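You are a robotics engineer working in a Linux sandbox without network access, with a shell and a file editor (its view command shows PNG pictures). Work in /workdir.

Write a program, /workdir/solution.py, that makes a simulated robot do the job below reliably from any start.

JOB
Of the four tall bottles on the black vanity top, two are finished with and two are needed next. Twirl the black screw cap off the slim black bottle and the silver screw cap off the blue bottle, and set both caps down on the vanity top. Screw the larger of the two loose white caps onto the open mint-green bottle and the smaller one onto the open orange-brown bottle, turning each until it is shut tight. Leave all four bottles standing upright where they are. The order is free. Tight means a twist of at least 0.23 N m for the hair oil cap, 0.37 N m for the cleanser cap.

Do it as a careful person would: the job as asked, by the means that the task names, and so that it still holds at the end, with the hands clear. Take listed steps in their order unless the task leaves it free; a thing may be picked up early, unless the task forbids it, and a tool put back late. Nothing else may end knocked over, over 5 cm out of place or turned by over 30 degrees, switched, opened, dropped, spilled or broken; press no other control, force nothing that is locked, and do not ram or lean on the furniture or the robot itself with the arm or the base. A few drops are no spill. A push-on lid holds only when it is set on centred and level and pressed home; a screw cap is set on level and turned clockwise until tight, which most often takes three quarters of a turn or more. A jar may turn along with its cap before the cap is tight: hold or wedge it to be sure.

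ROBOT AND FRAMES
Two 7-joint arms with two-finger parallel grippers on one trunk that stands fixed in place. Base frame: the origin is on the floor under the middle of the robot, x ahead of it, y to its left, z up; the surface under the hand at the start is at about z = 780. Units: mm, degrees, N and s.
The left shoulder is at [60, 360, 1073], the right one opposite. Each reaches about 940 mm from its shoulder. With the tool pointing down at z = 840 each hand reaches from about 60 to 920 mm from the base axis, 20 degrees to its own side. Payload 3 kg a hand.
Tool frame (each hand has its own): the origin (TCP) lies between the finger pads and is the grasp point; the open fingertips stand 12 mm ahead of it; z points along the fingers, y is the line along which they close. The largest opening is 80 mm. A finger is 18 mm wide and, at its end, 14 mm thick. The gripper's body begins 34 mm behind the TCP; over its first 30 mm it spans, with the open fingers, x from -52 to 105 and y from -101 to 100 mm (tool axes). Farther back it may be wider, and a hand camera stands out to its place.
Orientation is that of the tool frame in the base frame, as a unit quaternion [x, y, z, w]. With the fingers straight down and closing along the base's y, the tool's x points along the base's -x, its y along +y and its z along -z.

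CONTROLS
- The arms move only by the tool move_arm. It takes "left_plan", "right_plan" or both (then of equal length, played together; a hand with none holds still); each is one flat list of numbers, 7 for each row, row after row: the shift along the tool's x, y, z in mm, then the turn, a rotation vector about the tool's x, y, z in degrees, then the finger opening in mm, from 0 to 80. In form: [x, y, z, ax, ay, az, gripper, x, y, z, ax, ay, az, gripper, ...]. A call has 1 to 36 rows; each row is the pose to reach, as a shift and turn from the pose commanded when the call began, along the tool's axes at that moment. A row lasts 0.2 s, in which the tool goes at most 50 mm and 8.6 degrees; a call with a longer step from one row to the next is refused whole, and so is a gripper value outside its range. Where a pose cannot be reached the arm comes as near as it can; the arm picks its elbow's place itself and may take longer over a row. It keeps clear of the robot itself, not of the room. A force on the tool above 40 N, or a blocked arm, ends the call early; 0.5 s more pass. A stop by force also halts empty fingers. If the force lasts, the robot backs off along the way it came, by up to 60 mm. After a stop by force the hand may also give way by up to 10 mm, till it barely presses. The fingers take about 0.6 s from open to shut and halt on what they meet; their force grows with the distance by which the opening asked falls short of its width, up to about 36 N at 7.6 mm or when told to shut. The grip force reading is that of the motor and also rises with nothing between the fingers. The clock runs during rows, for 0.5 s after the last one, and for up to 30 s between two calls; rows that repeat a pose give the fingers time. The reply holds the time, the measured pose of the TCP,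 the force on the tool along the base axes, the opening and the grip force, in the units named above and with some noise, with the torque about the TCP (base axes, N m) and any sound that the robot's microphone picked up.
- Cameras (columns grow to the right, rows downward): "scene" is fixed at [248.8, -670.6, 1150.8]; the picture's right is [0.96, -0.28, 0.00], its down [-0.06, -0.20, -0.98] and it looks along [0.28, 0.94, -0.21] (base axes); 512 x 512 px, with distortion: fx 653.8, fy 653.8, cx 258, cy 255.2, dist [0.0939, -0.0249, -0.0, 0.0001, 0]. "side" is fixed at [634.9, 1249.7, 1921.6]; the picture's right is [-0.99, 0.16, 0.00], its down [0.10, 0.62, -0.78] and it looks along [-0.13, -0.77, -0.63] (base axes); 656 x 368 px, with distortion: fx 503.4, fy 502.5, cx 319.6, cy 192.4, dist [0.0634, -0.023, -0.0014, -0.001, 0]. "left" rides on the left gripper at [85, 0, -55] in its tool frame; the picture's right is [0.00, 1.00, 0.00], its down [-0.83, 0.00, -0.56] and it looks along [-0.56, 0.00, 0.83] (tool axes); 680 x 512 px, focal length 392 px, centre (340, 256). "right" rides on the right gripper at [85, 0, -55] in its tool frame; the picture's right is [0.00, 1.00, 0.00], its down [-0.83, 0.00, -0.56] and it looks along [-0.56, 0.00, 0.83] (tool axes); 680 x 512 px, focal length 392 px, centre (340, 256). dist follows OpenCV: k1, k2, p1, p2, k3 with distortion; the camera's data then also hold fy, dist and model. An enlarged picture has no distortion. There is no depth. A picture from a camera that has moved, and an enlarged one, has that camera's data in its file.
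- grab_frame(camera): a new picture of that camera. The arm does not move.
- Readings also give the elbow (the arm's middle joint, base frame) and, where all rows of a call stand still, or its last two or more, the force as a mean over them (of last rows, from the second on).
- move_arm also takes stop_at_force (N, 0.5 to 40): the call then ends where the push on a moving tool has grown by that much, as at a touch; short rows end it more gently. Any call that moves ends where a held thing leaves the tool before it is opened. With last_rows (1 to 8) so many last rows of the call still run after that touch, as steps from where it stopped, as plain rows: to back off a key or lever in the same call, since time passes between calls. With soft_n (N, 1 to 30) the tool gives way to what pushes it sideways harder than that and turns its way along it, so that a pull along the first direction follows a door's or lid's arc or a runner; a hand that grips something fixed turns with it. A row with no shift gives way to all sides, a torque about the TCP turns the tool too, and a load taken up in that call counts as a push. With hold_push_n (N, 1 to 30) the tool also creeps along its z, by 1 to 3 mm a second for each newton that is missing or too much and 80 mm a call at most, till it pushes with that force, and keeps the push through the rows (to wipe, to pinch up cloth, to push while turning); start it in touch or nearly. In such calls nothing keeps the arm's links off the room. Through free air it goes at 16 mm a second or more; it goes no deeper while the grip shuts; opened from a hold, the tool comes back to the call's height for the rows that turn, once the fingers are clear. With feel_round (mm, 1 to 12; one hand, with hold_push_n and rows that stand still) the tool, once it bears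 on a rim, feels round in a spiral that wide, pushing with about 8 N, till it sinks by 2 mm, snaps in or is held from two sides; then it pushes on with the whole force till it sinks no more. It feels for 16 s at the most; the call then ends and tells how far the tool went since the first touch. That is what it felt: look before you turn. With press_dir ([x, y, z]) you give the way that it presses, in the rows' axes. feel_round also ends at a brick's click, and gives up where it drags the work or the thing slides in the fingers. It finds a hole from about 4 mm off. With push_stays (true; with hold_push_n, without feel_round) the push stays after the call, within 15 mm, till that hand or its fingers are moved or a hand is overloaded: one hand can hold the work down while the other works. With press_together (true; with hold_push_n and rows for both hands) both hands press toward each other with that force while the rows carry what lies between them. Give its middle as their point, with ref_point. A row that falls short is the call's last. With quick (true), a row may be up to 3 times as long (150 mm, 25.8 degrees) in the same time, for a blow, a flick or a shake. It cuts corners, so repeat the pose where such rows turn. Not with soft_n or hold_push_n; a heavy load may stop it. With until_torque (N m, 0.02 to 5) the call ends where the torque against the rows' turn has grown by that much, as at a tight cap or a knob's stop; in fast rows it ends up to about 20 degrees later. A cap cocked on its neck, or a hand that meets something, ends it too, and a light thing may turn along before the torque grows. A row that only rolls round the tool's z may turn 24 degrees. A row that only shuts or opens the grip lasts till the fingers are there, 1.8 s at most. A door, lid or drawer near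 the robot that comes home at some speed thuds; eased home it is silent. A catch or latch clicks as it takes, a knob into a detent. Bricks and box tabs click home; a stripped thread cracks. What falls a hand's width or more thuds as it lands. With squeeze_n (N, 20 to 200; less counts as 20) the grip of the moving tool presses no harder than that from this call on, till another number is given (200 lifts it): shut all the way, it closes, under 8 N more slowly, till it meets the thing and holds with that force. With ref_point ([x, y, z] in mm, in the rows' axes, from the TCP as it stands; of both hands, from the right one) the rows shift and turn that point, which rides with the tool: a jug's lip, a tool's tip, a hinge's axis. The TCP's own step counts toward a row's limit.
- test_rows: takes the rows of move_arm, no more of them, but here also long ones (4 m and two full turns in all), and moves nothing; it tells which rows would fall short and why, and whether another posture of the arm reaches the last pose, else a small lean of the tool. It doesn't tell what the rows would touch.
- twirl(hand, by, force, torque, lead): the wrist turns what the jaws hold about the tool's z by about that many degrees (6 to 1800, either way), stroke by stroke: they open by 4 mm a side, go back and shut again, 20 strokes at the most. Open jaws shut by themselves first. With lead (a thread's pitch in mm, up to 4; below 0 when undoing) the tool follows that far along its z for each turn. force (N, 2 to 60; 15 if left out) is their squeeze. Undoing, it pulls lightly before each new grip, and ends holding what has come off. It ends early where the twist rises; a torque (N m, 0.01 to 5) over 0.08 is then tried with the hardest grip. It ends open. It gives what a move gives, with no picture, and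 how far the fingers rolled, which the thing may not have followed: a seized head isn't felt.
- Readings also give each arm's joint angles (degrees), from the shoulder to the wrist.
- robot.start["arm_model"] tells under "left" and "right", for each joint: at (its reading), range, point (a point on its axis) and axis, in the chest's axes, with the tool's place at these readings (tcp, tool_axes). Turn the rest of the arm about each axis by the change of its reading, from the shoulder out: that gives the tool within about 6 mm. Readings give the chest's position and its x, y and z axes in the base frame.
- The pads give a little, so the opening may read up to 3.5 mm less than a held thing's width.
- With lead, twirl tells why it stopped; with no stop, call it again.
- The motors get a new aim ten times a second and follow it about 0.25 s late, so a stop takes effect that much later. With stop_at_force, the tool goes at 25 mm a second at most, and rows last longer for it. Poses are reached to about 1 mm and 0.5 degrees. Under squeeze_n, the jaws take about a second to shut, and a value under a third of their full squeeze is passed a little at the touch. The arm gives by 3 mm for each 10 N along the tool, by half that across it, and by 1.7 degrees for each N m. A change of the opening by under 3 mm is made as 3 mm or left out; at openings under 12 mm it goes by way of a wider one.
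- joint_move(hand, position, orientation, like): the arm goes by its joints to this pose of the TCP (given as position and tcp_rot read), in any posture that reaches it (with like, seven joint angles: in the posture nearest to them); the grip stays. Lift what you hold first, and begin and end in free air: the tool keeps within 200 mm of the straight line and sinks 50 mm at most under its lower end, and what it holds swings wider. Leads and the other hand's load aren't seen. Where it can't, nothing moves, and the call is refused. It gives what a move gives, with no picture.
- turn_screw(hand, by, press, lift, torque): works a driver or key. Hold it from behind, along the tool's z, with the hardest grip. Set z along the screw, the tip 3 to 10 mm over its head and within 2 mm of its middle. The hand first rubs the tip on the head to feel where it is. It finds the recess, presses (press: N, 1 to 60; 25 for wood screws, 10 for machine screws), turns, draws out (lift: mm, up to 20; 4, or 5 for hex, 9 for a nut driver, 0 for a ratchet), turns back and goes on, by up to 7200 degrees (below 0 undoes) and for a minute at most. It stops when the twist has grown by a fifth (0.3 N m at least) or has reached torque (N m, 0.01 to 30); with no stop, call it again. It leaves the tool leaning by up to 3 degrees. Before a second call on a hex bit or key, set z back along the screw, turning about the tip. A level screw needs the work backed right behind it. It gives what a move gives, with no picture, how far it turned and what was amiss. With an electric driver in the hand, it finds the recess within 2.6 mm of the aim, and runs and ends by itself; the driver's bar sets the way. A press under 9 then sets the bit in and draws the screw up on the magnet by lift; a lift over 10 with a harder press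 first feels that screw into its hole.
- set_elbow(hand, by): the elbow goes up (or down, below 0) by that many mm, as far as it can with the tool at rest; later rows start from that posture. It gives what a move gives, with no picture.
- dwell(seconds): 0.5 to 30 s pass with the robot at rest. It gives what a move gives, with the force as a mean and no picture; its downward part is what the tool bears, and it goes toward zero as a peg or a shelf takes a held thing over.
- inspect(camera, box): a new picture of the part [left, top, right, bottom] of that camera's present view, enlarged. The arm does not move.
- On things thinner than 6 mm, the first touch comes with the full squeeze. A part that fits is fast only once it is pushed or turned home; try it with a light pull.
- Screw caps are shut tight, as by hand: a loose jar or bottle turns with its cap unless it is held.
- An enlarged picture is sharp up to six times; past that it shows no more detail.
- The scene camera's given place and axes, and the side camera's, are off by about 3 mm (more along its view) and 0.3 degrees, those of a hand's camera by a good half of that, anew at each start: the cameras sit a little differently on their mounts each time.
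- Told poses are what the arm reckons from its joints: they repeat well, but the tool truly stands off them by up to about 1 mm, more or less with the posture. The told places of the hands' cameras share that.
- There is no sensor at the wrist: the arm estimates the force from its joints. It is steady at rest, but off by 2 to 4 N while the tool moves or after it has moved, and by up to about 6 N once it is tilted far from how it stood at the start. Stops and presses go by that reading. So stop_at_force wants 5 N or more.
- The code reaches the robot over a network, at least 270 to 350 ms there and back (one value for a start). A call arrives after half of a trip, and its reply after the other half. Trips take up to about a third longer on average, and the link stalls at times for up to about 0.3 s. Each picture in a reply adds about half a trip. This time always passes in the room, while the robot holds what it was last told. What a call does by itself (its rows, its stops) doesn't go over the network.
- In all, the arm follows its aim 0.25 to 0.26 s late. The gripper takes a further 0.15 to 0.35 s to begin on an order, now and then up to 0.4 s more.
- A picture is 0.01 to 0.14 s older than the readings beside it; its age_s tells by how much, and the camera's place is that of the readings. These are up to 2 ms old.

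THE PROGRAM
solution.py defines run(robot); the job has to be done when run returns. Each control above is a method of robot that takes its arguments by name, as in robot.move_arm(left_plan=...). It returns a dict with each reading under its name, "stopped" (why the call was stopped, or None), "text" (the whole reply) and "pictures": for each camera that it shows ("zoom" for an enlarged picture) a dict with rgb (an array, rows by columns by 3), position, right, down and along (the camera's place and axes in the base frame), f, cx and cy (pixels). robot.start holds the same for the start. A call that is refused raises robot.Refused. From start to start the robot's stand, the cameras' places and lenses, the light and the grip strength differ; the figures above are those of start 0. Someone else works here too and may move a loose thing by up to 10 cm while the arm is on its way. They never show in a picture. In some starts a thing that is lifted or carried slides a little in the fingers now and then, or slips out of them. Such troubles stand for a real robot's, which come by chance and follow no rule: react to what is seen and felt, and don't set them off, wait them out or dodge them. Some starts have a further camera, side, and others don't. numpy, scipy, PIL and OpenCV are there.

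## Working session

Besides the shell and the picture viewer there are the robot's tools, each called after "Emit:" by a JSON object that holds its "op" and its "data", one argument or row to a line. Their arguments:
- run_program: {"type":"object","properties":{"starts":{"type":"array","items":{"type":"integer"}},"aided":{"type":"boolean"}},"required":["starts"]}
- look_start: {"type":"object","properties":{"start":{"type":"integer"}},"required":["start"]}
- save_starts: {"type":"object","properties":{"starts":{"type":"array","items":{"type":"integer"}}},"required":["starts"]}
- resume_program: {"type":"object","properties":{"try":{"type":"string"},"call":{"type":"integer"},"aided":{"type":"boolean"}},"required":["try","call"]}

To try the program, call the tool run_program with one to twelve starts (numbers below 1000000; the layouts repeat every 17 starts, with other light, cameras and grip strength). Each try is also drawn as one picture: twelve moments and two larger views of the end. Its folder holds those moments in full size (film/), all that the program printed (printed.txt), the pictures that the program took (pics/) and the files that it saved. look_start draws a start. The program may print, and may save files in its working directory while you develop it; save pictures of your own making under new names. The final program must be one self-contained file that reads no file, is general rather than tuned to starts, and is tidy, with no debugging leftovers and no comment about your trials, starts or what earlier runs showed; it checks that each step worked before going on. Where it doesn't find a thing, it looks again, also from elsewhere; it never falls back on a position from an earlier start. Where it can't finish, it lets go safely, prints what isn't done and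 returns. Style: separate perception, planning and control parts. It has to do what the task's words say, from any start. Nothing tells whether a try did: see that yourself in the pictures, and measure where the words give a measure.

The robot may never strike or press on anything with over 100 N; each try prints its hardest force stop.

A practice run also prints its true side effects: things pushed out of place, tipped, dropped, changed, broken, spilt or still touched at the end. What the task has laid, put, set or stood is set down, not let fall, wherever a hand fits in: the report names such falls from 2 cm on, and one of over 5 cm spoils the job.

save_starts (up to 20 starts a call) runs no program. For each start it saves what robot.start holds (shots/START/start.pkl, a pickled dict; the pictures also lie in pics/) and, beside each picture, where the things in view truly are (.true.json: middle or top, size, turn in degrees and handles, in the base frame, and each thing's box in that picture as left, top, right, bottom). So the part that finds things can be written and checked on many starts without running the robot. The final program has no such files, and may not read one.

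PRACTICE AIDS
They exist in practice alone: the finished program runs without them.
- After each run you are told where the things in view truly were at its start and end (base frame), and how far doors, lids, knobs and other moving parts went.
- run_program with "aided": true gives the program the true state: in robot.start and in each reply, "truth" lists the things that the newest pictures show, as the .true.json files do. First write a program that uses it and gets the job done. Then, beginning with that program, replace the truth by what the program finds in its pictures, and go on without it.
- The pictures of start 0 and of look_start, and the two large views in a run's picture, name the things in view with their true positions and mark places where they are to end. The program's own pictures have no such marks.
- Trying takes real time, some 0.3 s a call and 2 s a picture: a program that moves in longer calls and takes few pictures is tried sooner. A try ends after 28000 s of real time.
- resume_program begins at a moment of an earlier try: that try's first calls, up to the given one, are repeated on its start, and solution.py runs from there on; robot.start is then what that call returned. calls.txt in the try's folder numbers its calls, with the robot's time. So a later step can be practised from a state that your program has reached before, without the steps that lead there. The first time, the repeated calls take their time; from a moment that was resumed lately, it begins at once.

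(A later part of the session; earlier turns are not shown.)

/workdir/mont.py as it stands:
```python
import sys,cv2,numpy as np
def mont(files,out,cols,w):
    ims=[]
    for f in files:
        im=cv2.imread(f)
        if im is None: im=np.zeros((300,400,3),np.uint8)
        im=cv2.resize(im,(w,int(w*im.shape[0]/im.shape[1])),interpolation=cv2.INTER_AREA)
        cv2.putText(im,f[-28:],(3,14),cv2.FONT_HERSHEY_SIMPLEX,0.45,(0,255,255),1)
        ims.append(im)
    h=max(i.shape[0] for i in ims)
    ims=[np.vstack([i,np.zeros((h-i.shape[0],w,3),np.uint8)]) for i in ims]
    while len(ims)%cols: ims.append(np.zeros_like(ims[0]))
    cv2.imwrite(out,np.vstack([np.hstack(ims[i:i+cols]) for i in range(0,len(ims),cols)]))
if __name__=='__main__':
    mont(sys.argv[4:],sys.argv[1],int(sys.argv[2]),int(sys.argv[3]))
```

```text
truly, at the start (base frame, mm): styling gel bottle middle [639.0, 125.0, 861.0], turned -92.0 degrees; toner bottle middle [635.0, -5.0, 851.0], turned -92.0 degrees; cleanser bottle middle [632.0, -135.0, 863.0], turned -92.0 degrees; hair oil bottle middle [629.0, -265.0, 856.0], turned -92.0 degrees; styling gel cap middle [639.0, 125.0, 932.0], turned -92.0 degrees; toner cap middle [635.0, -5.0, 914.0], turned -92.0 degrees; hair oil cap middle [539.0, -264.0, 793.0], turned -92.0 degrees; buffing brush middle [863.0, 322.0, 1224.0], turned -92.0 degrees; cleanser cap middle [542.0, -134.0, 799.0], turned -92.0 degrees; powder brush middle [886.0, 290.0, 1232.0], turned -91.0 degrees; trinket box lid middle [899.0, 310.0, 1029.0], turned to -0.0 degrees (shut 0.0, open 95.0); liner brush middle [864.0, 359.0, 1223.0], turned -91.0 degrees; brush holder middle [899.0, 324.0, 1183.0], turned -91.0 degrees; brow pencil cap middle [891.0, 352.0,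 1063.0], turned -91.0 degrees; serum cap middle [863.0, 289.0, 906.0], turned -92.0 degrees; trinket box middle [899.0, 310.0, 996.0], turned -92.0 degrees
truly, at the end (base frame, mm): styling gel bottle middle [639.0, 124.0, 861.0], turned -91.0 degrees; toner bottle middle [635.0, -5.0, 851.0], turned -91.0 degrees; cleanser bottle middle [636.0, -135.0, 863.0], turned -92.0 degrees; hair oil bottle middle [629.0, -264.0, 856.0], turned -92.0 degrees; hair oil cap middle [629.0, -264.0, 924.0], turned 150.0 degrees; cleanser cap middle [636.0, -135.0, 937.0], turned 160.0 degrees; buffing brush middle [863.0, 322.0, 1224.0], turned -92.0 degrees; liner brush middle [864.0, 359.0, 1223.0], turned -91.0 degrees; brow pencil cap middle [891.0, 352.0, 1063.0], turned -91.0 degrees; brush holder middle [899.0, 324.0, 1183.0], turned -91.0 degrees; black perfume bottle middle [862.0, 490.0, 1177.0], turned -92.0 degrees; styling gel cap middle [549.0, 126.0, 797.0], turned -128.0 degrees; eyeshadow brush middle [888.0, 362.0, 1238.0], turned -91.0 degrees; eye pencil middle [875.0, 433.0, 1026.0], turned -91.0 degrees; eye pencil cap middle [876.0, 470.0, 1073.0], turned -91.0 degrees; powder brush middle [886.0, 290.0, 1232.0], turned -91.0 degrees
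truly, parts that move: trinket box lid turns from 0 (shut) to 95 (open) degrees: -0 at the start, -0 to -0 on the way, -0 at the end; claw clip jaw turns from 0 (shut) to 38 (open) degrees: -0 at the start, -0 to -0 on the way, -0 at the end; mirror dimmer key slides from 0 (shut) to 2 (open) mm: -0 at the start, -0 to -0 on the way, -0 at the end; mirror power key slides from 0 (shut) to 2 (open) mm: -0 at the start, -0 to -0 on the way, -0 at the end; mirror colour key slides from 0 (shut) to 2 (open) mm: -0 at the start, -0 to -0 on the way, -0 at the end; wide vanity drawer slides from 0 (shut) to 281 (open) mm: 24 at the start, 24 to 24 on the way, 24 at the end; contour palette lid turns from 0 (shut) to 130 (open) degrees: -0 at the start, -0 to -0 on the way, -0 at the end; end vanity drawer slides from 0 (shut) to 281 (open) mm: 0 at the start, 0 to 0 on the way, 0 at the end
The large white cap bore a twist of 0.55 N m.
The small white cap bore a twist of 0.35 N m.
Done: two bottles uncapped, two shut tight.

start 701785: the program ran to its end; ended at 538 s after 229 calls; force stops 0; side effects: none; picture: runs/041_start701785/film.png
truly, at the start (base frame, mm): styling gel bottle middle [637.0, 189.0, 861.0], turned -91.0 degrees; toner bottle middle [635.0, 59.0, 851.0], turned -91.0 degrees; cleanser bottle middle [633.0, -71.0, 863.0], turned -91.0 degrees; hair oil bottle middle [630.0, -201.0, 856.0], turned -91.0 degrees; styling gel cap middle [637.0, 189.0, 932.0], turned -91.0 degrees; toner cap middle [635.0, 59.0, 914.0], turned -91.0 degrees; potted succulent middle [822.0, -389.0, 880.0], turned -91.0 degrees; hair oil cap middle [540.0, -201.0, 793.0], turned -91.0 degrees; lily hair clip middle [807.0, -579.0, 1095.0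], turned -134.0 degrees; rose hair clip middle [837.0, -542.0, 1163.0], turned -134.0 degrees; lily hair clip middle [831.0, -557.0, 1042.0], turned -134.0 degrees; mini claw clip middle [843.0, -549.0, 1088.0], turned -134.0 degrees; claw clip jaw middle [870.0, -515.0, 1020.0], turned to -0.0 degrees (shut 0.0, open 38.0); dahlia hair clip middle [750.0, -631.0, 1074.0], turned -134.0 degrees; mini claw clip middle [877.0, -516.0, 1050.0], turned -134.0 degrees; mini claw clip middle [876.0, -515.0, 1118.0], turned -134.0 degrees
truly, at the end (base frame, mm): styling gel bottle middle [638.0, 188.0, 861.0], turned -91.0 degrees; toner bottle middle [635.0, 58.0, 851.0], turned -91.0 degrees; cleanser bottle middle [633.0, -72.0, 863.0], turned -92.0 degrees; hair oil bottle middle [630.0, -202.0, 856.0], turned -91.0 degrees; hair oil cap middle [630.0, -202.0, 924.0], turned 156.0 degrees; cleanser cap middle [633.0, -72.0, 937.0], turned 158.0 degrees; styling gel cap middle [549.0, 188.0, 797.0], turned -121.0 degrees; buffing brush middle [859.0, 388.0, 1224.0], turned -91.0 degrees; liner brush middle [860.0, 425.0, 1223.0], turned -91.0 degrees; dahlia hair clip middle [463.0, -496.0, 796.0], turned -134.0 degrees; rose hair clip middle [837.0, -542.0, 1163.0], turned -134.0 degrees; lily hair clip middle [807.0, -579.0, 1095.0], turned -134.0 degrees; brush holder middle [896.0, 390.0, 1183.0], turned -91.0 degrees; powder brush middle [883.0, 356.0, 1232.0], turned -91.0 degrees; dahlia hair clip middle [750.0, -631.0, 1074.0], turned -134.0 degrees; trinket box lid middle [896.0, 376.0, 1029.0], turned to -0.0 degrees (shut 0.0, open 95.0)
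truly, parts that move: claw clip jaw turns from 0 (shut) to 38 (open) degrees: -0 at the start, -0 to -0 on the way, -0 at the end; mirror power key slides from 0 (shut) to 2 (open) mm: -0 at the start, -0 to -0 on the way, -0 at the end; mirror dimmer key slides from 0 (shut) to 2 (open) mm: -0 at the start, -0 to -0 on the way, -0 at the end; mirror colour key slides from 0 (shut) to 2 (open) mm: -0 at the start, -0 to -0 on the way, -0 at the end; wide vanity drawer slides from 0 (shut) to 281 (open) mm: 24 at the start, 24 to 24 on the way, 24 at the end; contour palette lid turns from 0 (shut) to 130 (open) degrees: -0 at the start, -0 to -0 on the way, -0 at the end; end vanity drawer slides from 0 (shut) to 281 (open) mm: 0 at the start, 0 to 0 on the way, 0 at the end; trinket box lid turns from 0 (shut) to 95 (open) degrees: -0 at the start, -0 to -0 on the way, -0 at the end
The large white cap bore a twist of 0.48 N m.
The small white cap bore a twist of 0.39 N m.
Done: two bottles uncapped, two shut tight.

start 635037: the program ran to its end; ended at 591 s after 266 calls; force stops 0; side effects: none; picture: runs/041_start635037/film.png
truly, at the start (base frame, mm): styling gel bottle middle [615.0, 113.0, 861.0], turned -97.0 degrees; toner bottle middle [600.0, -16.0, 851.0], turned -97.0 degrees; cleanser bottle middle [585.0, -146.0, 863.0], turned -97.0 degrees; hair oil bottle middle [570.0, -275.0, 856.0], turned -97.0 degrees; styling gel cap middle [615.0, 113.0, 932.0], turned -97.0 degrees; toner cap middle [600.0, -16.0, 914.0], turned -97.0 degrees; hair oil cap middle [480.0, -265.0, 793.0], turned -97.0 degrees; trinket box middle [891.0, 274.0, 996.0], turned -97.0 degrees; serum cap middle [853.0, 256.0, 906.0], turned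 -97.0 degrees; brush holder middle [892.0, 288.0, 1183.0], turned -97.0 degrees; cleanser cap middle [495.0, -136.0, 799.0], turned -97.0 degrees; cuticle oil cap middle [867.0, 152.0, 864.0], turned -97.0 degrees; night cream cap middle [863.0, 305.0, 891.0], turned -97.0 degrees; serum bottle middle [853.0, 256.0, 857.0], turned -97.0 degrees; pencil tub middle [902.0, 369.0, 1007.0], turned -97.0 degrees; cuticle oil bottle middle [867.0, 152.0, 834.0], turned -97.0 degrees
truly, at the end (base frame, mm): styling gel bottle middle [615.0, 113.0, 861.0], turned -97.0 degrees; toner bottle middle [601.0, -16.0, 851.0], turned -96.0 degrees; cleanser bottle middle [585.0, -146.0, 863.0], turned -98.0 degrees; hair oil bottle middle [570.0, -275.0, 856.0], turned -97.0 degrees; hair oil cap middle [570.0, -275.0, 924.0], turned 149.0 degrees; cleanser cap middle [585.0, -146.0, 937.0], turned 152.0 degrees; potted succulent middle [742.0, -480.0, 880.0], turned -97.0 degrees; brush holder middle [892.0, 288.0, 1183.0], turned -97.0 degrees; rose hair clip middle [743.0, -634.0, 1163.0], turned -140.0 degrees; styling gel cap middle [528.0, 123.0, 797.0], turned -142.0 degrees; lily hair clip middle [827.0, -568.0, 1105.0], turned -140.0 degrees; lily hair clip middle [708.0, -668.0, 1095.0], turned -140.0 degrees; mini claw clip middle [783.0, -611.0, 1118.0], turned -140.0 degrees; rose hair clip middle [775.0, -604.0, 1259.0], turned -140.0 degrees; cherry lip oil cap middle [800.0, -343.0, 848.0], turned -97.0 degrees; mini claw clip middle [748.0, -641.0, 1088.0], turned -140.0 degrees
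truly, parts that move: end vanity drawer slides from 0 (shut) to 281 (open) mm: 0 at the start, 0 to 0 on the way, 0 at the end; claw clip jaw turns from 0 (shut) to 38 (open) degrees: -0 at the start, -0 to -0 on the way, -0 at the end; mirror power key slides from 0 (shut) to 2 (open) mm: -0 at the start, -0 to -0 on the way, -0 at the end; mirror dimmer key slides from 0 (shut) to 2 (open) mm: -0 at the start, -0 to -0 on the way, -0 at the end; mirror colour key slides from 0 (shut) to 2 (open) mm: -0 at the start, -0 to -0 on the way, -0 at the end; wide vanity drawer slides from 0 (shut) to 281 (open) mm: 24 at the start, 24 to 24 on the way, 24 at the end; contour palette lid turns from 0 (shut) to 130 (open) degrees: -0 at the start, -0 to -0 on the way, -0 at the end; blush palette lid turns from 0 (shut) to 130 (open) degrees: -0 at the start, -0 to -0 on the way, -0 at the end
The large white cap bore a twist of 0.55 N m.
The small white cap bore a twist of 0.34 N m.
Done: two bottles uncapped, two shut tight.

start 640093: the program ran to its end; ended at 543 s after 247 calls; force stops 0; side effects: none; picture: runs/041_start640093/film.png
truly, at the start (base frame, mm): styling gel bottle middle [552.0, 285.0, 861.0], turned -85.0 degrees; toner bottle middle [564.0, 155.0, 851.0], turned -85.0 degrees; cleanser bottle middle [576.0, 26.0, 863.0], turned -85.0 degrees; hair oil bottle middle [588.0, -103.0, 856.0], turned -85.0 degrees; styling gel cap middle [552.0, 285.0, 932.0], turned -85.0 degrees; toner cap middle [564.0, 155.0, 914.0], turned -85.0 degrees; buffing brush middle [751.0, 507.0, 1224.0], turned -85.0 degrees; rose hair clip middle [831.0, -419.0, 1163.0], turned -128.0 degrees; powder brush middle [778.0, 478.0, 1232.0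], turned -85.0 degrees; lily hair clip middle [805.0, -460.0, 1095.0], turned -128.0 degrees; liner brush middle [748.0, 545.0, 1223.0], turned -85.0 degrees; potted succulent middle [799.0, -269.0, 880.0], turned -85.0 degrees; mini claw clip middle [838.0, -425.0, 1088.0], turned -128.0 degrees; mini claw clip middle [866.0, -388.0, 1118.0], turned -128.0 degrees; lily hair clip middle [827.0, -435.0, 1042.0], turned -128.0 degrees; brush holder middle [787.0, 513.0, 1183.0], turned -85.0 degrees
truly, at the end (base frame, mm): styling gel bottle middle [552.0, 286.0, 861.0], turned -85.0 degrees; toner bottle middle [564.0, 156.0, 851.0], turned -85.0 degrees; cleanser bottle middle [576.0, 25.0, 863.0], turned -85.0 degrees; hair oil bottle middle [588.0, -104.0, 856.0], turned -85.0 degrees; hair oil cap middle [588.0, -104.0, 924.0], turned 162.0 degrees; dahlia hair clip middle [754.0, -517.0, 1074.0], turned -128.0 degrees; lily hair clip middle [735.0, -548.0, 1193.0], turned -128.0 degrees; lily hair clip middle [805.0, -460.0, 1095.0], turned -128.0 degrees; buffing brush middle [751.0, 507.0, 1224.0], turned -85.0 degrees; mini claw clip middle [791.0, -484.0, 1177.0], turned -128.0 degrees; rose hair clip middle [831.0, -419.0, 1163.0], turned -128.0 degrees; claw clip jaw middle [714.0, -580.0, 1139.0], turned to -0.0 degrees (shut 0.0, open 38.0); powder brush middle [778.0, 478.0, 1232.0], turned -85.0 degrees; claw clip middle [704.0, -584.0, 1120.0], turned -128.0 degrees; claw clip middle [747.0, -526.0, 1241.0], turned -128.0 degrees; liner brush middle [748.0, 545.0, 1223.0], turned -85.0 degrees
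truly, parts that move: trinket box lid turns from 0 (shut) to 95 (open) degrees: -0 at the start, -0 to -0 on the way, -0 at the end; claw clip jaw turns from 0 (shut) to 38 (open) degrees: -0 at the start, -0 to -0 on the way, -0 at the end; mirror power key slides from 0 (shut) to 2 (open) mm: -0 at the start, -0 to -0 on the way, -0 at the end; mirror dimmer key slides from 0 (shut) to 2 (open) mm: -0 at the start, -0 to -0 on the way, -0 at the end; mirror colour key slides from 0 (shut) to 2 (open) mm: -0 at the start, -0 to -0 on the way, -0 at the end; end vanity drawer slides from 0 (shut) to 281 (open) mm: 0 at the start, 0 to 0 on the way, 0 at the end; contour palette lid turns from 0 (shut) to 130 (open) degrees: -0 at the start, -0 to -0 on the way, -0 at the end; wide vanity drawer slides from 0 (shut) to 281 (open) mm: 24 at the start, 24 to 24 on the way, 24 at the end
The large white cap bore a twist of 0.49 N m.
The small white cap bore a twist of 0.36 N m.
Done: two bottles uncapped, two shut tight.

start 706475: the program ran to its end; ended at 549 s after 245 calls; force stops 0; side effects: none; picture: runs/041_start706475/film.png
truly, at the start (base frame, mm): styling gel bottle middle [549.0, 271.0, 861.0], turned -85.0 degrees; toner bottle middle [560.0, 141.0, 851.0], turned -85.0 degrees; cleanser bottle middle [572.0, 12.0, 863.0], turned -85.0 degrees; hair oil bottle middle [583.0, -118.0, 856.0], turned -85.0 degrees; styling gel cap middle [549.0, 271.0, 932.0], turned -85.0 degrees; buffing brush middle [748.0, 493.0, 1224.0], turned -85.0 degrees; brush holder middle [785.0, 499.0, 1183.0], turned -85.0 degrees; liner brush middle [745.0, 530.0, 1223.0], turned -85.0 degrees; powder brush middle [775.0, 464.0, 1232.0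], turned -85.0 degrees; trinket box lid middle [786.0, 485.0, 1029.0], turned to -0.0 degrees (shut 0.0, open 95.0); brow pencil cap middle [773.0, 526.0, 1063.0], turned -85.0 degrees; trinket box middle [786.0, 485.0, 996.0], turned -85.0 degrees; blush brush middle [798.0, 486.0, 1228.0], turned -85.0 degrees; lip gloss cap middle [790.0, 535.0, 1069.0], turned -85.0 degrees; eyeshadow brush middle [769.0, 535.0, 1238.0], turned -85.0 degrees; brow brush middle [793.0, 535.0, 1224.0], turned -85.0 degrees
truly, at the end (base frame, mm): styling gel bottle middle [549.0, 271.0, 861.0], turned -85.0 degrees; toner bottle middle [561.0, 141.0, 851.0], turned -85.0 degrees; cleanser bottle middle [572.0, 13.0, 863.0], turned -86.0 degrees; hair oil bottle middle [584.0, -117.0, 856.0], turned -85.0 degrees; hair oil cap middle [584.0, -117.0, 924.0], turned 163.0 degrees; buffing brush middle [748.0, 493.0, 1224.0], turned -85.0 degrees; powder brush middle [775.0, 464.0, 1232.0], turned -85.0 degrees; liner brush middle [745.0, 530.0, 1223.0], turned -85.0 degrees; lily hair clip middle [730.0, -562.0, 1193.0], turned -128.0 degrees; rose hair clip middle [826.0, -434.0, 1163.0], turned -128.0 degrees; brush holder middle [785.0, 499.0, 1183.0], turned -85.0 degrees; mini claw clip middle [786.0, -498.0, 1177.0], turned -128.0 degrees; trinket box lid middle [786.0, 485.0, 1029.0], turned to -0.0 degrees (shut 0.0, open 95.0); brow pencil cap middle [773.0, 526.0, 1063.0], turned -85.0 degrees; claw clip middle [742.0, -540.0, 1241.0], turned -128.0 degrees; blush brush middle [798.0, 486.0, 1228.0], turned -85.0 degrees
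truly, parts that move: trinket box lid turns from 0 (shut) to 95 (open) degrees: -0 at the start, -0 to -0 on the way, -0 at the end; mirror power key slides from 0 (shut) to 2 (open) mm: -0 at the start, -0 to -0 on the way, -0 at the end; mirror dimmer key slides from 0 (shut) to 2 (open) mm: -0 at the start, -0 to -0 on the way, -0 at the end; mirror colour key slides from 0 (shut) to 2 (open) mm: -0 at the start, -0 to -0 on the way, -0 at the end; end vanity drawer slides from 0 (shut) to 281 (open) mm: 0 at the start, 0 to 0 on the way, 0 at the end; contour palette lid turns from 0 (shut) to 130 (open) degrees: -0 at the start, -0 to -0 on the way, -0 at the end; wide vanity drawer slides from 0 (shut) to 281 (open) mm: 24 at the start, 24 to 24 on the way, 24 at the end; blush palette lid turns from 0 (shut) to 130 (open) degrees: -0 at the start, -0 to -0 on the way, -0 at the end
The large white cap bore a twist of 0.53 N m.
The small white cap bore a twist of 0.39 N m.
Done: two bottles uncapped, two shut tight.

start 983382: the program ran to its end; ended at 574 s after 245 calls; force stops 0; side effects: none; picture: runs/041_start983382/film.png
truly, at the start (base frame, mm): styling gel bottle middle [556.0, 278.0, 861.0], turned -85.0 degrees; toner bottle middle [569.0, 148.0, 851.0], turned -85.0 degrees; cleanser bottle middle [581.0, 19.0, 863.0], turned -85.0 degrees; hair oil bottle middle [594.0, -111.0, 856.0], turned -85.0 degrees; styling gel cap middle [556.0, 278.0, 932.0], turned -85.0 degrees; toner cap middle [569.0, 148.0, 914.0], turned -85.0 degrees; lily hair clip middle [812.0, -466.0, 1095.0], turned -128.0 degrees; lily hair clip middle [834.0, -442.0, 1042.0], turned -128.0 degrees; mini claw clip middle [874.0, -395.0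, 1050.0], turned -128.0 degrees; claw clip jaw middle [867.0, -395.0, 1020.0], turned to -0.0 degrees (shut 0.0, open 38.0); potted succulent middle [805.0, -276.0, 880.0], turned -85.0 degrees; claw clip middle [869.0, -383.0, 997.0], turned -128.0 degrees; mini claw clip middle [822.0, -459.0, 998.0], turned -128.0 degrees; glass plate middle [612.0, 82.0, 782.0], turned -83.0 degrees; cleanser cap middle [492.0, 9.0, 799.0], turned -85.0 degrees; lemon lip oil cap middle [839.0, -169.0, 847.0], turned -85.0 degrees
truly, at the end (base frame, mm): styling gel bottle middle [556.0, 278.0, 861.0], turned -84.0 degrees; toner bottle middle [569.0, 148.0, 851.0], turned -84.0 degrees; cleanser bottle middle [582.0, 19.0, 863.0], turned -87.0 degrees; hair oil bottle middle [594.0, -111.0, 856.0], turned -85.0 degrees; hair oil cap middle [594.0, -111.0, 924.0], turned 174.0 degrees; buffing brush middle [754.0, 501.0, 1224.0], turned -85.0 degrees; powder brush middle [782.0, 472.0, 1232.0], turned -84.0 degrees; liner brush middle [751.0, 538.0, 1223.0], turned -85.0 degrees; brush holder middle [791.0, 507.0, 1183.0], turned -85.0 degrees; trinket box lid middle [792.0, 493.0, 1029.0], turned to -0.0 degrees (shut 0.0, open 95.0); styling gel cap middle [469.0, 270.0, 797.0], turned -115.0 degrees; brow pencil cap middle [779.0, 534.0, 1063.0], turned -84.0 degrees; blush brush middle [804.0, 495.0, 1228.0], turned -85.0 degrees; trinket box middle [792.0, 493.0, 996.0], turned -85.0 degrees; dahlia hair clip middle [462.0, -423.0, 796.0], turned -128.0 degrees; claw clip middle [732.0, -567.0, 1011.0], turned -128.0 degrees
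truly, parts that move: claw clip jaw turns from 0 (shut) to 38 (open) degrees: -0 at the start, -0 to -0 on the way, -0 at the end; trinket box lid turns from 0 (shut) to 95 (open) degrees: -0 at the start, -0 to -0 on the way, -0 at the end; wide vanity drawer slides from 0 (shut) to 281 (open) mm: 24 at the start, 24 to 24 on the way, 24 at the end; sectioning clip jaw turns from 0 (shut) to 13 (open) degrees: -0 at the start, -0 to -0 on the way, -0 at the end; mirror dimmer key slides from 0 (shut) to 2 (open) mm: -0 at the start, -0 to -0 on the way, -0 at the end; mirror power key slides from 0 (shut) to 2 (open) mm: -0 at the start, -0 to -0 on the way, -0 at the end; mirror colour key slides from 0 (shut) to 2 (open) mm: -0 at the start, -0 to -0 on the way, -0 at the end; contour palette lid turns from 0 (shut) to 130 (open) degrees: -0 at the start, -0 to -0 on the way, -0 at the end
The large white cap bore a twist of 0.49 N m.
The small white cap bore a twist of 0.41 N m.
Done: two bottles uncapped, two shut tight.

start 907006: the program ran to its end; ended at 541 s after 243 calls; force stops 0; side effects: none; picture: runs/041_start907006/film.png
truly, at the start (base frame, mm): styling gel bottle middle [622.0, 193.0, 861.0], turned -88.0 degrees; toner bottle middle [625.0, 63.0, 851.0], turned -88.0 degrees; cleanser bottle middle [629.0, -67.0, 863.0], turned -88.0 degrees; hair oil bottle middle [633.0, -197.0, 856.0], turned -88.0 degrees; styling gel cap middle [622.0, 193.0, 932.0], turned -88.0 degrees; toner cap middle [625.0, 63.0, 914.0], turned -88.0 degrees; potted succulent middle [833.0, -375.0, 880.0], turned -88.0 degrees; cleanser cap middle [539.0, -70.0, 799.0], turned -88.0 degrees; mini claw clip middle [894.0, -500.0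, 1050.0], turned -131.0 degrees; claw clip jaw middle [887.0, -499.0, 1020.0], turned to -0.0 degrees (shut 0.0, open 38.0); glass plate middle [664.0, -6.0, 782.0], turned -87.0 degrees; claw clip middle [889.0, -487.0, 997.0], turned -131.0 degrees; mini claw clip middle [837.0, -559.0, 998.0], turned -131.0 degrees; hair oil cap middle [543.0, -200.0, 793.0], turned -88.0 degrees; wide vanity drawer middle [575.0, 144.0, 682.0], slid to 24.0 (shut 0.0, open 281.0); lemon lip oil cap middle [874.0, -271.0, 847.0], turned -88.0 degrees
truly, at the end (base frame, mm): styling gel bottle middle [622.0, 194.0, 861.0], turned -88.0 degrees; toner bottle middle [625.0, 63.0, 851.0], turned -88.0 degrees; cleanser bottle middle [629.0, -67.0, 863.0], turned -89.0 degrees; hair oil bottle middle [633.0, -197.0, 856.0], turned -89.0 degrees; hair oil cap middle [633.0, -197.0, 924.0], turned 158.0 degrees; cleanser cap middle [629.0, -67.0, 937.0], turned 162.0 degrees; buffing brush middle [834.0, 403.0, 1224.0], turned -88.0 degrees; liner brush middle [833.0, 440.0, 1223.0], turned -88.0 degrees; styling gel cap middle [533.0, 191.0, 797.0], turned -128.0 degrees; brush holder middle [870.0, 407.0, 1183.0], turned -88.0 degrees; brow pencil cap middle [861.0, 434.0, 1063.0], turned -88.0 degrees; powder brush middle [859.0, 372.0, 1232.0], turned -88.0 degrees; trinket box lid middle [871.0, 393.0, 1029.0], turned to -0.0 degrees (shut 0.0, open 95.0); eyeshadow brush middle [857.0, 444.0, 1238.0], turned -88.0 degrees; dahlia hair clip middle [480.0, -499.0, 796.0], turned -131.0 degrees; lip gloss cap middle [879.0, 443.0, 1069.0], turned -88.0 degrees
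truly, parts that move: claw clip jaw turns from 0 (shut) to 38 (open) degrees: -0 at the start, -0 to -0 on the way, -0 at the end; wide vanity drawer slides from 0 (shut) to 281 (open) mm: 24 at the start, 24 to 24 on the way, 24 at the end; mirror dimmer key slides from 0 (shut) to 2 (open) mm: -0 at the start, -0 to -0 on the way, -0 at the end; mirror power key slides from 0 (shut) to 2 (open) mm: -0 at the start, -0 to -0 on the way, -0 at the end; mirror colour key slides from 0 (shut) to 2 (open) mm: -0 at the start, -0 to -0 on the way, -0 at the end; contour palette lid turns from 0 (shut) to 130 (open) degrees: -0 at the start, -0 to -0 on the way, -0 at the end; end vanity drawer slides from 0 (shut) to 281 (open) mm: 0 at the start, 0 to 0 on the way, 0 at the end; trinket box lid turns from 0 (shut) to 95 (open) degrees: -0 at the start, -0 to -0 on the way, -0 at the end
The large white cap bore a twist of 0.46 N m.
The small white cap bore a twist of 0.43 N m.
Done: two bottles uncapped, two shut tight.

start 838795: the program ran to its end; ended at 515 s after 221 calls; force stops 0; side effects: none; picture: runs/041_start838795/film.png
truly, at the start (base frame, mm): styling gel bottle middle [597.0, 245.0, 861.0], turned -86.0 degrees; toner bottle middle [605.0, 115.0, 851.0], turned -86.0 degrees; cleanser bottle middle [614.0, -15.0, 863.0], turned -86.0 degrees; hair oil bottle middle [622.0, -145.0, 856.0], turned -86.0 degrees; styling gel cap middle [597.0, 245.0, 932.0], turned -86.0 degrees; toner cap middle [605.0, 115.0, 914.0], turned -86.0 degrees; hair oil cap middle [532.0, -152.0, 793.0], turned -86.0 degrees; potted succulent middle [829.0, -316.0, 880.0], turned -86.0 degrees; rose hair clip middle [857.0, -466.0, 1163.0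], turned -129.0 degrees; lily hair clip middle [830.0, -507.0, 1095.0], turned -129.0 degrees; lily hair clip middle [852.0, -483.0, 1042.0], turned -129.0 degrees; mini claw clip middle [864.0, -473.0, 1088.0], turned -129.0 degrees; mini claw clip middle [893.0, -437.0, 1118.0], turned -129.0 degrees; dahlia hair clip middle [778.0, -563.0, 1074.0], turned -129.0 degrees; claw clip jaw middle [887.0, -438.0, 1020.0], turned to -0.0 degrees (shut 0.0, open 38.0); lily hair clip middle [928.0, -387.0, 1105.0], turned -129.0 degrees
truly, at the end (base frame, mm): styling gel bottle middle [597.0, 246.0, 861.0], turned -86.0 degrees; toner bottle middle [605.0, 115.0, 851.0], turned -87.0 degrees; cleanser bottle middle [613.0, -15.0, 863.0], turned -86.0 degrees; hair oil bottle middle [622.0, -145.0, 856.0], turned -86.0 degrees; hair oil cap middle [622.0, -145.0, 924.0], turned 159.0 degrees; styling gel cap middle [507.0, 242.0, 797.0], turned -117.0 degrees; dahlia hair clip middle [778.0, -563.0, 1074.0], turned -129.0 degrees; lily hair clip middle [830.0, -507.0, 1095.0], turned -129.0 degrees; dahlia hair clip middle [481.0, -453.0, 796.0], turned -129.0 degrees; lily hair clip middle [758.0, -592.0, 1193.0], turned -129.0 degrees; rose hair clip middle [857.0, -466.0, 1163.0], turned -129.0 degrees; mini claw clip middle [816.0, -530.0, 1177.0], turned -129.0 degrees; trinket box middle [838.0, 453.0, 996.0], turned -86.0 degrees; cleanser cap middle [613.0, -15.0, 937.0], turned 163.0 degrees; claw clip jaw middle [736.0, -624.0, 1139.0], turned to -0.0 degrees (shut 0.0, open 38.0); claw clip middle [726.0, -628.0, 1120.0], turned -129.0 degrees
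truly, parts that move: claw clip jaw turns from 0 (shut) to 38 (open) degrees: -0 at the start, -0 to -0 on the way, -0 at the end; trinket box lid turns from 0 (shut) to 95 (open) degrees: -0 at the start, -0 to -0 on the way, -0 at the end; mirror power key slides from 0 (shut) to 2 (open) mm: -0 at the start, -0 to -0 on the way, -0 at the end; mirror dimmer key slides from 0 (shut) to 2 (open) mm: -0 at the start, -0 to -0 on the way, -0 at the end; mirror colour key slides from 0 (shut) to 2 (open) mm: -0 at the start, -0 to -0 on the way, -0 at the end; wide vanity drawer slides from 0 (shut) to 281 (open) mm: 24 at the start, 24 to 24 on the way, 24 at the end; contour palette lid turns from 0 (shut) to 130 (open) degrees: -0 at the start, -0 to -0 on the way, -0 at the end; end vanity drawer slides from 0 (shut) to 281 (open) mm: 0 at the start, 0 to 0 on the way, 0 at the end
The large white cap bore a twist of 0.65 N m.
The small white cap bore a twist of 0.37 N m.
Done: two bottles uncapped, two shut tight.

start 926630: the program ran to its end; ended at 553 s after 223 calls; force stops 0; side effects: none; picture: runs/041_start926630/film.png
truly, at the start (base frame, mm): styling gel bottle middle [594.0, 182.0, 861.0], turned -89.0 degrees; toner bottle middle [595.0, 52.0, 851.0], turned -89.0 degrees; cleanser bottle middle [597.0, -78.0, 863.0], turned -89.0 degrees; hair oil bottle middle [599.0, -208.0, 856.0], turned -89.0 degrees; styling gel cap middle [594.0, 182.0, 932.0], turned -89.0 degrees; toner cap middle [595.0, 52.0, 914.0], turned -89.0 degrees; hair oil cap middle [509.0, -210.0, 793.0], turned -89.0 degrees; buffing brush middle [809.0, 388.0, 1224.0], turned -89.0 degrees; powder brush middle [834.0, 357.0, 1232.0], turned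 -89.0 degrees; liner brush middle [809.0, 425.0, 1223.0], turned -89.0 degrees; brush holder middle [846.0, 391.0, 1183.0], turned -89.0 degrees; trinket box lid middle [846.0, 377.0, 1029.0], turned to -0.0 degrees (shut 0.0, open 95.0); rose hair clip middle [817.0, -542.0, 1163.0], turned -132.0 degrees; potted succulent middle [796.0, -390.0, 880.0], turned -89.0 degrees; blush brush middle [858.0, 378.0, 1228.0], turned -89.0 degrees; cleanser cap middle [507.0, -80.0, 799.0], turned -89.0 degrees
truly, at the end (base frame, mm): styling gel bottle middle [593.0, 182.0, 861.0], turned -89.0 degrees; toner bottle middle [596.0, 52.0, 851.0], turned -89.0 degrees; cleanser bottle middle [597.0, -78.0, 863.0], turned -89.0 degrees; hair oil bottle middle [599.0, -208.0, 856.0], turned -89.0 degrees; hair oil cap middle [599.0, -208.0, 924.0], turned 140.0 degrees; buffing brush middle [809.0, 388.0, 1224.0], turned -89.0 degrees; cleanser cap middle [597.0, -78.0, 937.0], turned 148.0 degrees; liner brush middle [809.0, 425.0, 1223.0], turned -89.0 degrees; brush holder middle [846.0, 391.0, 1183.0], turned -89.0 degrees; powder brush middle [834.0, 357.0, 1232.0], turned -89.0 degrees; blush brush middle [858.0, 378.0, 1228.0], turned -89.0 degrees; trinket box middle [846.0, 377.0, 996.0], turned -89.0 degrees; styling gel cap middle [504.0, 180.0, 797.0], turned -120.0 degrees; brow brush middle [857.0, 427.0, 1224.0], turned -89.0 degrees; rose hair clip middle [817.0, -542.0, 1163.0], turned -132.0 degrees; black perfume bottle middle [802.0, 555.0, 1177.0], turned -89.0 degrees
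truly, parts that move: trinket box lid turns from 0 (shut) to 95 (open) degrees: -0 at the start, -0 to -0 on the way, -0 at the end; claw clip jaw turns from 0 (shut) to 38 (open) degrees: -0 at the start, -0 to -0 on the way, -0 at the end; mirror power key slides from 0 (shut) to 2 (open) mm: -0 at the start, -0 to -0 on the way, -0 at the end; mirror dimmer key slides from 0 (shut) to 2 (open) mm: -0 at the start, -0 to -0 on the way, -0 at the end; mirror colour key slides from 0 (shut) to 2 (open) mm: -0 at the start, -0 to -0 on the way, -0 at the end; wide vanity drawer slides from 0 (shut) to 281 (open) mm: 24 at the start, 24 to 24 on the way, 24 at the end; end vanity drawer slides from 0 (shut) to 281 (open) mm: 0 at the start, 0 to 0 on the way, 0 at the end; contour palette lid turns from 0 (shut) to 130 (open) degrees: -0 at the start, -0 to -0 on the way, -0 at the end
The large white cap bore a twist of 0.55 N m.
The small white cap bore a twist of 0.41 N m.
Done: two bottles uncapped, two shut tight.
```

```bash
cd /workdir && python3 mont.py v/endl.png 4 480 $(for d in runs/041_*; do ls $d/pics/*left.png | tail -1; done) && python3 mont.py v/endr.png 4 480 $(for d in runs/041_*; do ls $d/pics/*right.png | tail -1; done); cmp solution.py dev/final_v2.py && cmp solution.py runs/041_start926630/solution.py && echo same; cat runs/04[01]_*/printed.txt | grep large | awk '{print $9}' | sort | sed -n '1p;$p'; cat runs/04[01]_*/printed.txt | grep small | awk '{print $9}' | sort | sed -n '1p;$p'; cat runs/04[01]_*/printed.txt | grep -v "bore a twist" | sort | uniq -c
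```

```text
same
0.45
0.74
0.34
0.48
     24 Done: two bottles uncapped, two shut tight.
```

View /workdir/v/endl.png

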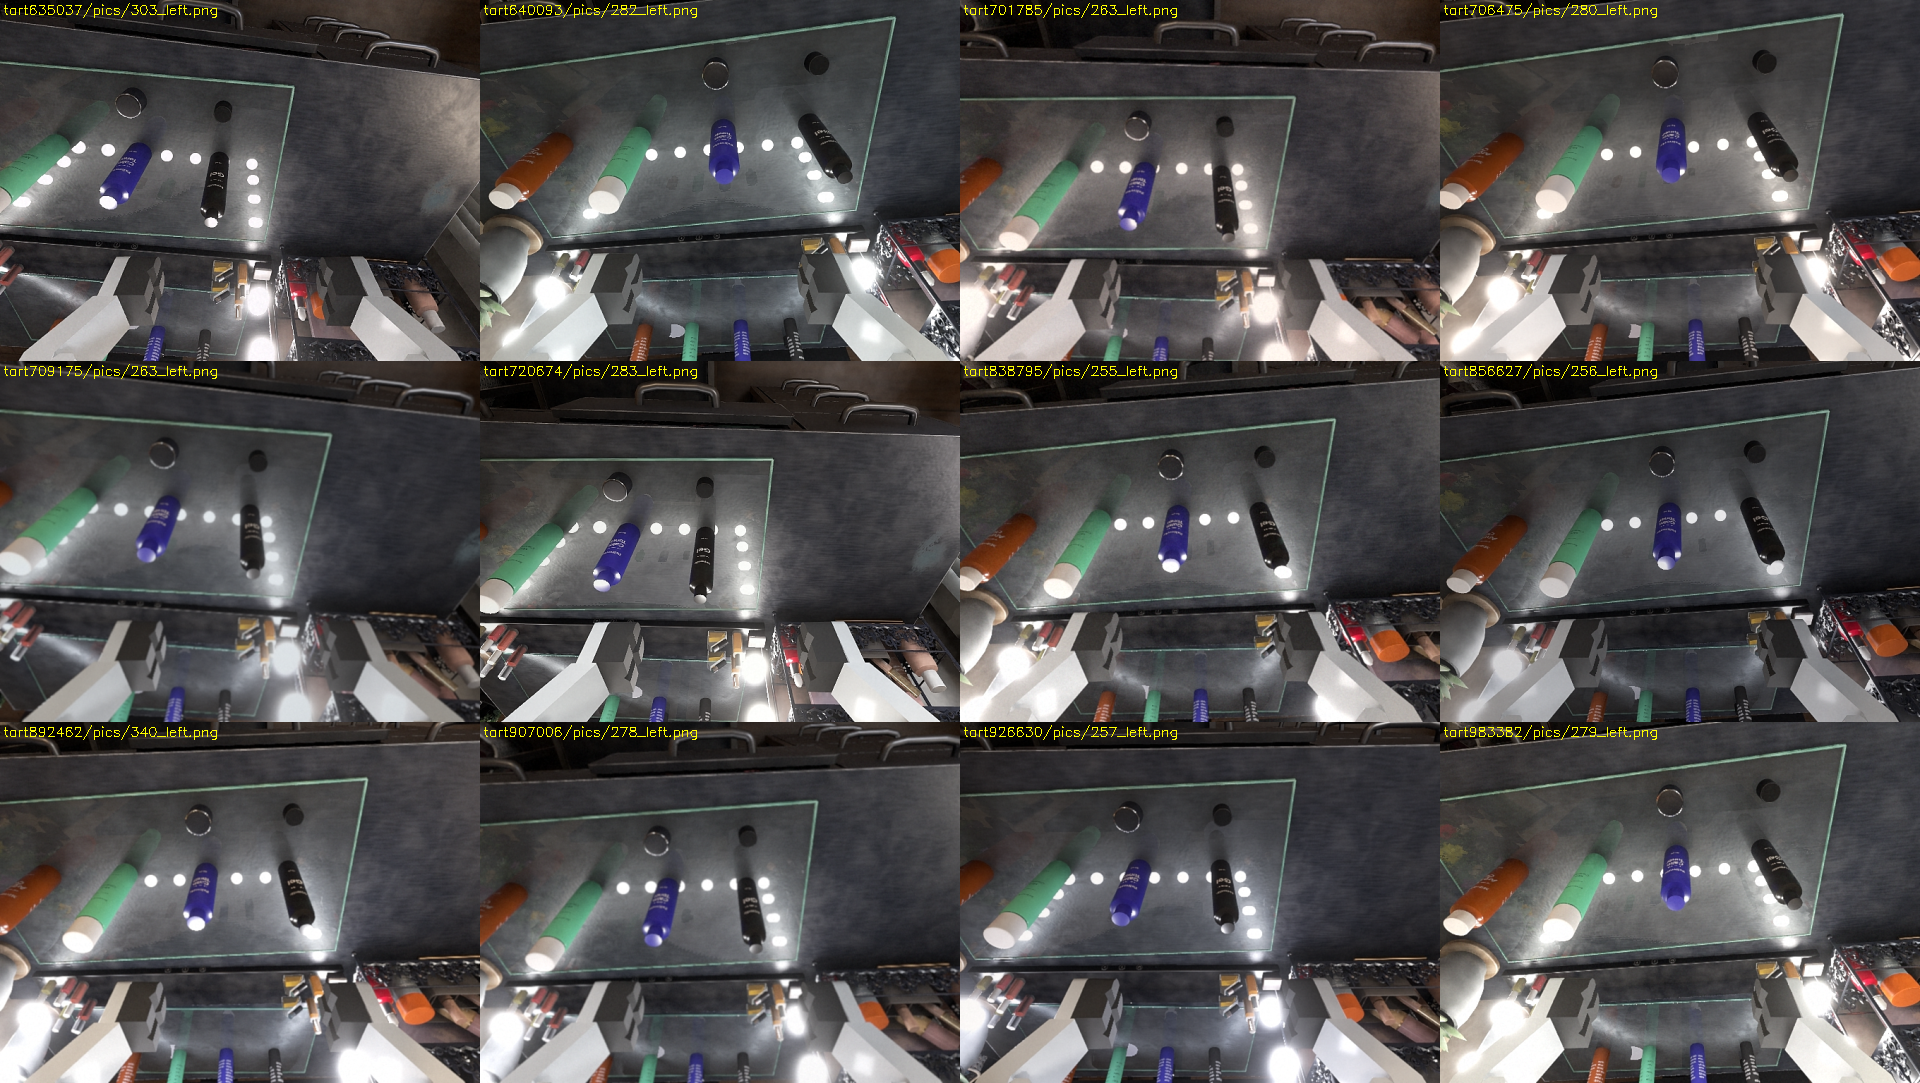

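View /workdir/v/endr.png

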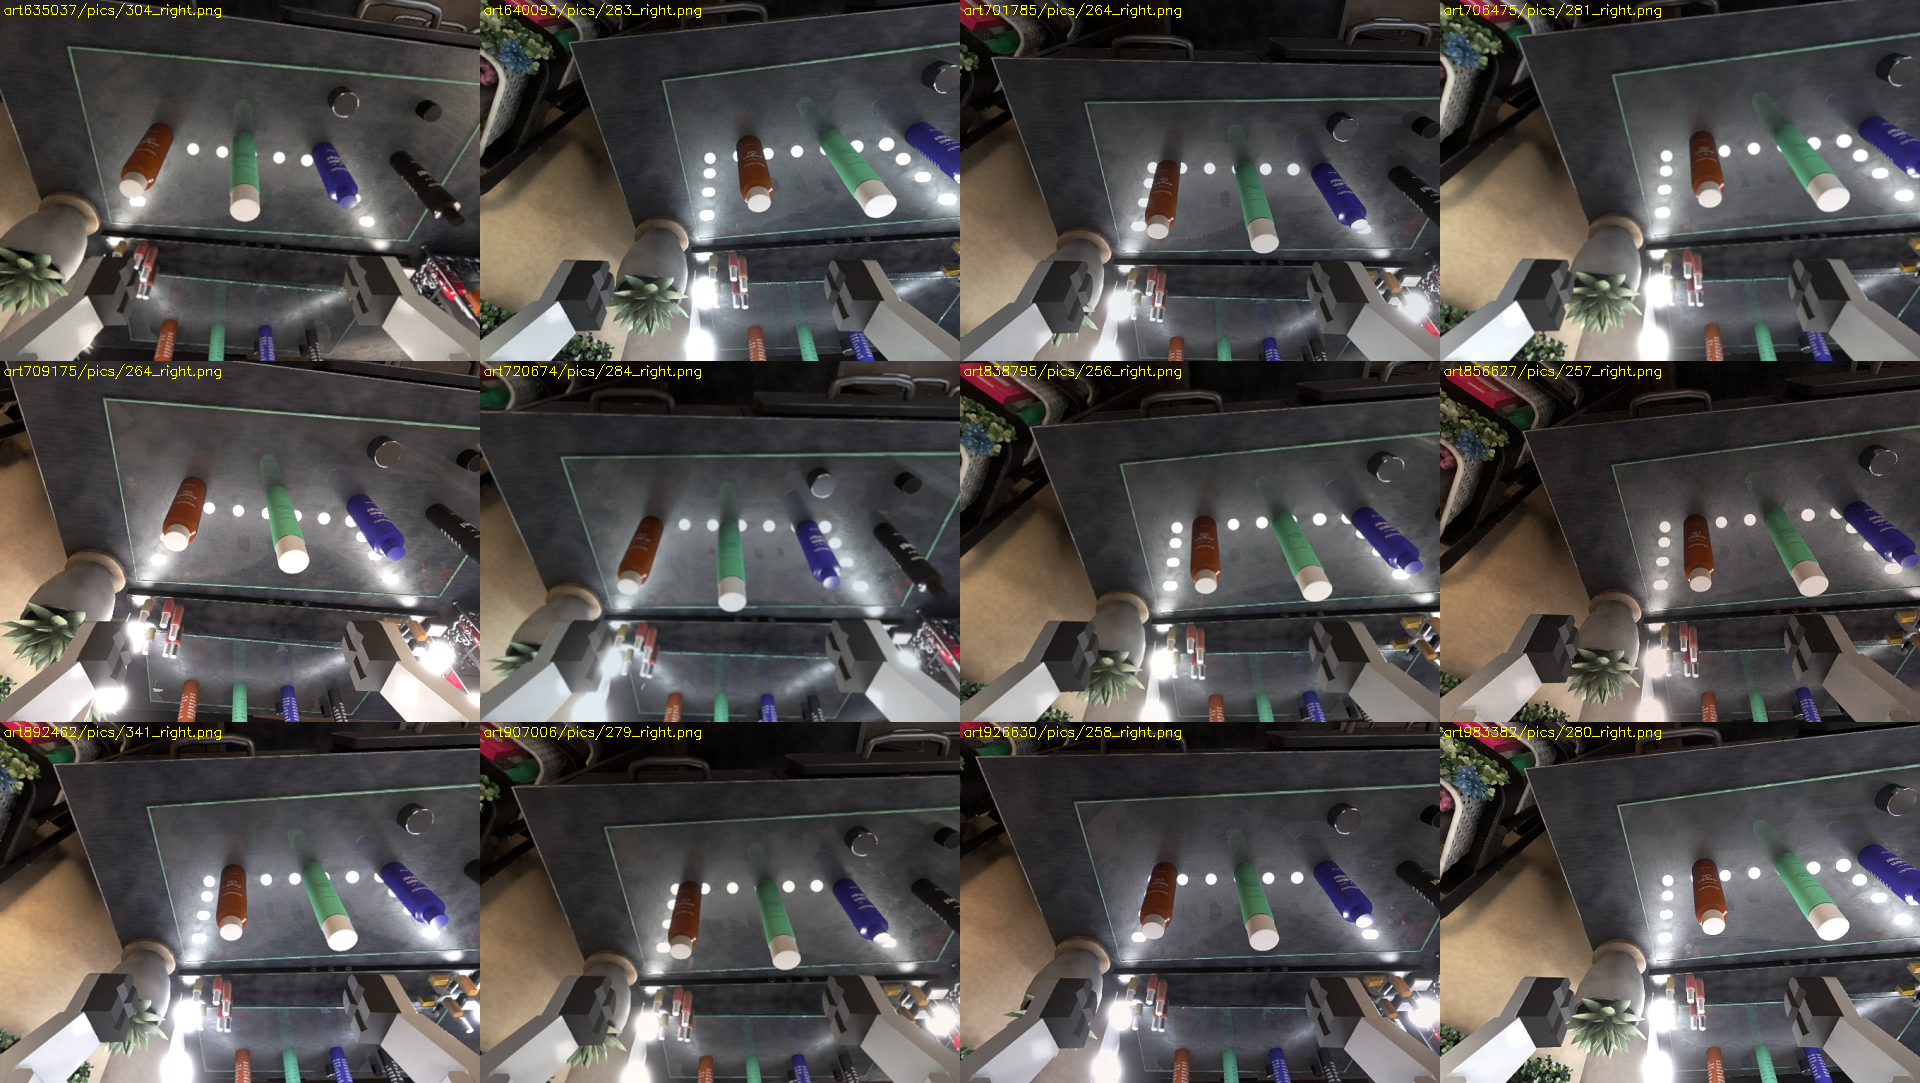

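```bash
cd /workdir && for d in runs/04[01]_*; do echo $(basename $d) twirl $(grep -c twirl $d/calls.txt) looks $(grep -c grab_frame $d/calls.txt) feel $(grep -c feel_round $d/calls.txt) calls $(wc -l < $d/calls.txt); done; awk '{print $1,$2,$3,$4,$5}' runs/041_start892462/calls.txt | grep -E "twirl|grab" | sed -n '20,42p'; sed -n '75,80p' runs/041_start892462/calls.txt | cut -c1-200
```

```text
040_start643559 twirl 4 looks 52 feel 0 calls 222
040_start660347 twirl 4 looks 52 feel 0 calls 276
040_start691195 twirl 4 looks 52 feel 0 calls 233
040_start696879 twirl 4 looks 52 feel 0 calls 227
040_start701528 twirl 4 looks 52 feel 0 calls 247
040_start740028 twirl 4 looks 52 feel 0 calls 254
040_start774090 twirl 4 looks 52 feel 0 calls 235
040_start779665 twirl 4 looks 52 feel 0 calls 222
040_start811449 twirl 4 looks 52 feel 0 calls 261
040_start871932 twirl 4 looks 52 feel 0 calls 228
040_start877591 twirl 4 looks 52 feel 0 calls 239
040_start901922 twirl 4 looks 52 feel 0 calls 222
041_start635037 twirl 4 looks 52 feel 0 calls 266
041_start640093 twirl 4 looks 52 feel 0 calls 247
041_start701785 twirl 4 looks 52 feel 0 calls 229
041_start706475 twirl 4 looks 52 feel 0 calls 245
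041_start709175 twirl 4 looks 52 feel 0 calls 229
041_start720674 twirl 4 looks 52 feel 0 calls 247
041_start838795 twirl 4 looks 52 feel 0 calls 221
041_start856627 twirl 4 looks 52 feel 0 calls 222
041_start892462 twirl 4 looks 52 feel 0 calls 301
041_start907006 twirl 4 looks 52 feel 0 calls 243
041_start926630 twirl 4 looks 52 feel 0 calls 223
041_start983382 twirl 4 looks 52 feel 0 calls 245
56 102.2 s grab_frame 
58 104.3 s grab_frame 
61 108.7 s grab_frame 
63 113.5 s grab_frame 
67 151.3 s twirl 
145 280.0 s grab_frame 
147 284.7 s grab_frame 
156 299.7 s grab_frame 
158 301.8 s grab_frame 
160 304.0 s grab_frame 
168 320.7 s grab_frame 
170 323.8 s grab_frame 
172 325.8 s grab_frame 
174 327.8 s grab_frame 
177 332.3 s grab_frame 
179 336.9 s grab_frame 
183 373.1 s twirl 
205 411.4 s grab_frame 
207 416.2 s grab_frame 
225 454.5 s grab_frame 
227 457.5 s grab_frame 
229 459.5 s grab_frame 
231 461.7 s grab_frame 
75 166.2 s move_arm
76 167.9 s move_arm
77 169.5 s move_arm
78 171.1 s move_arm
79 172.8 s move_arm
80 174.4 s move_arm
```

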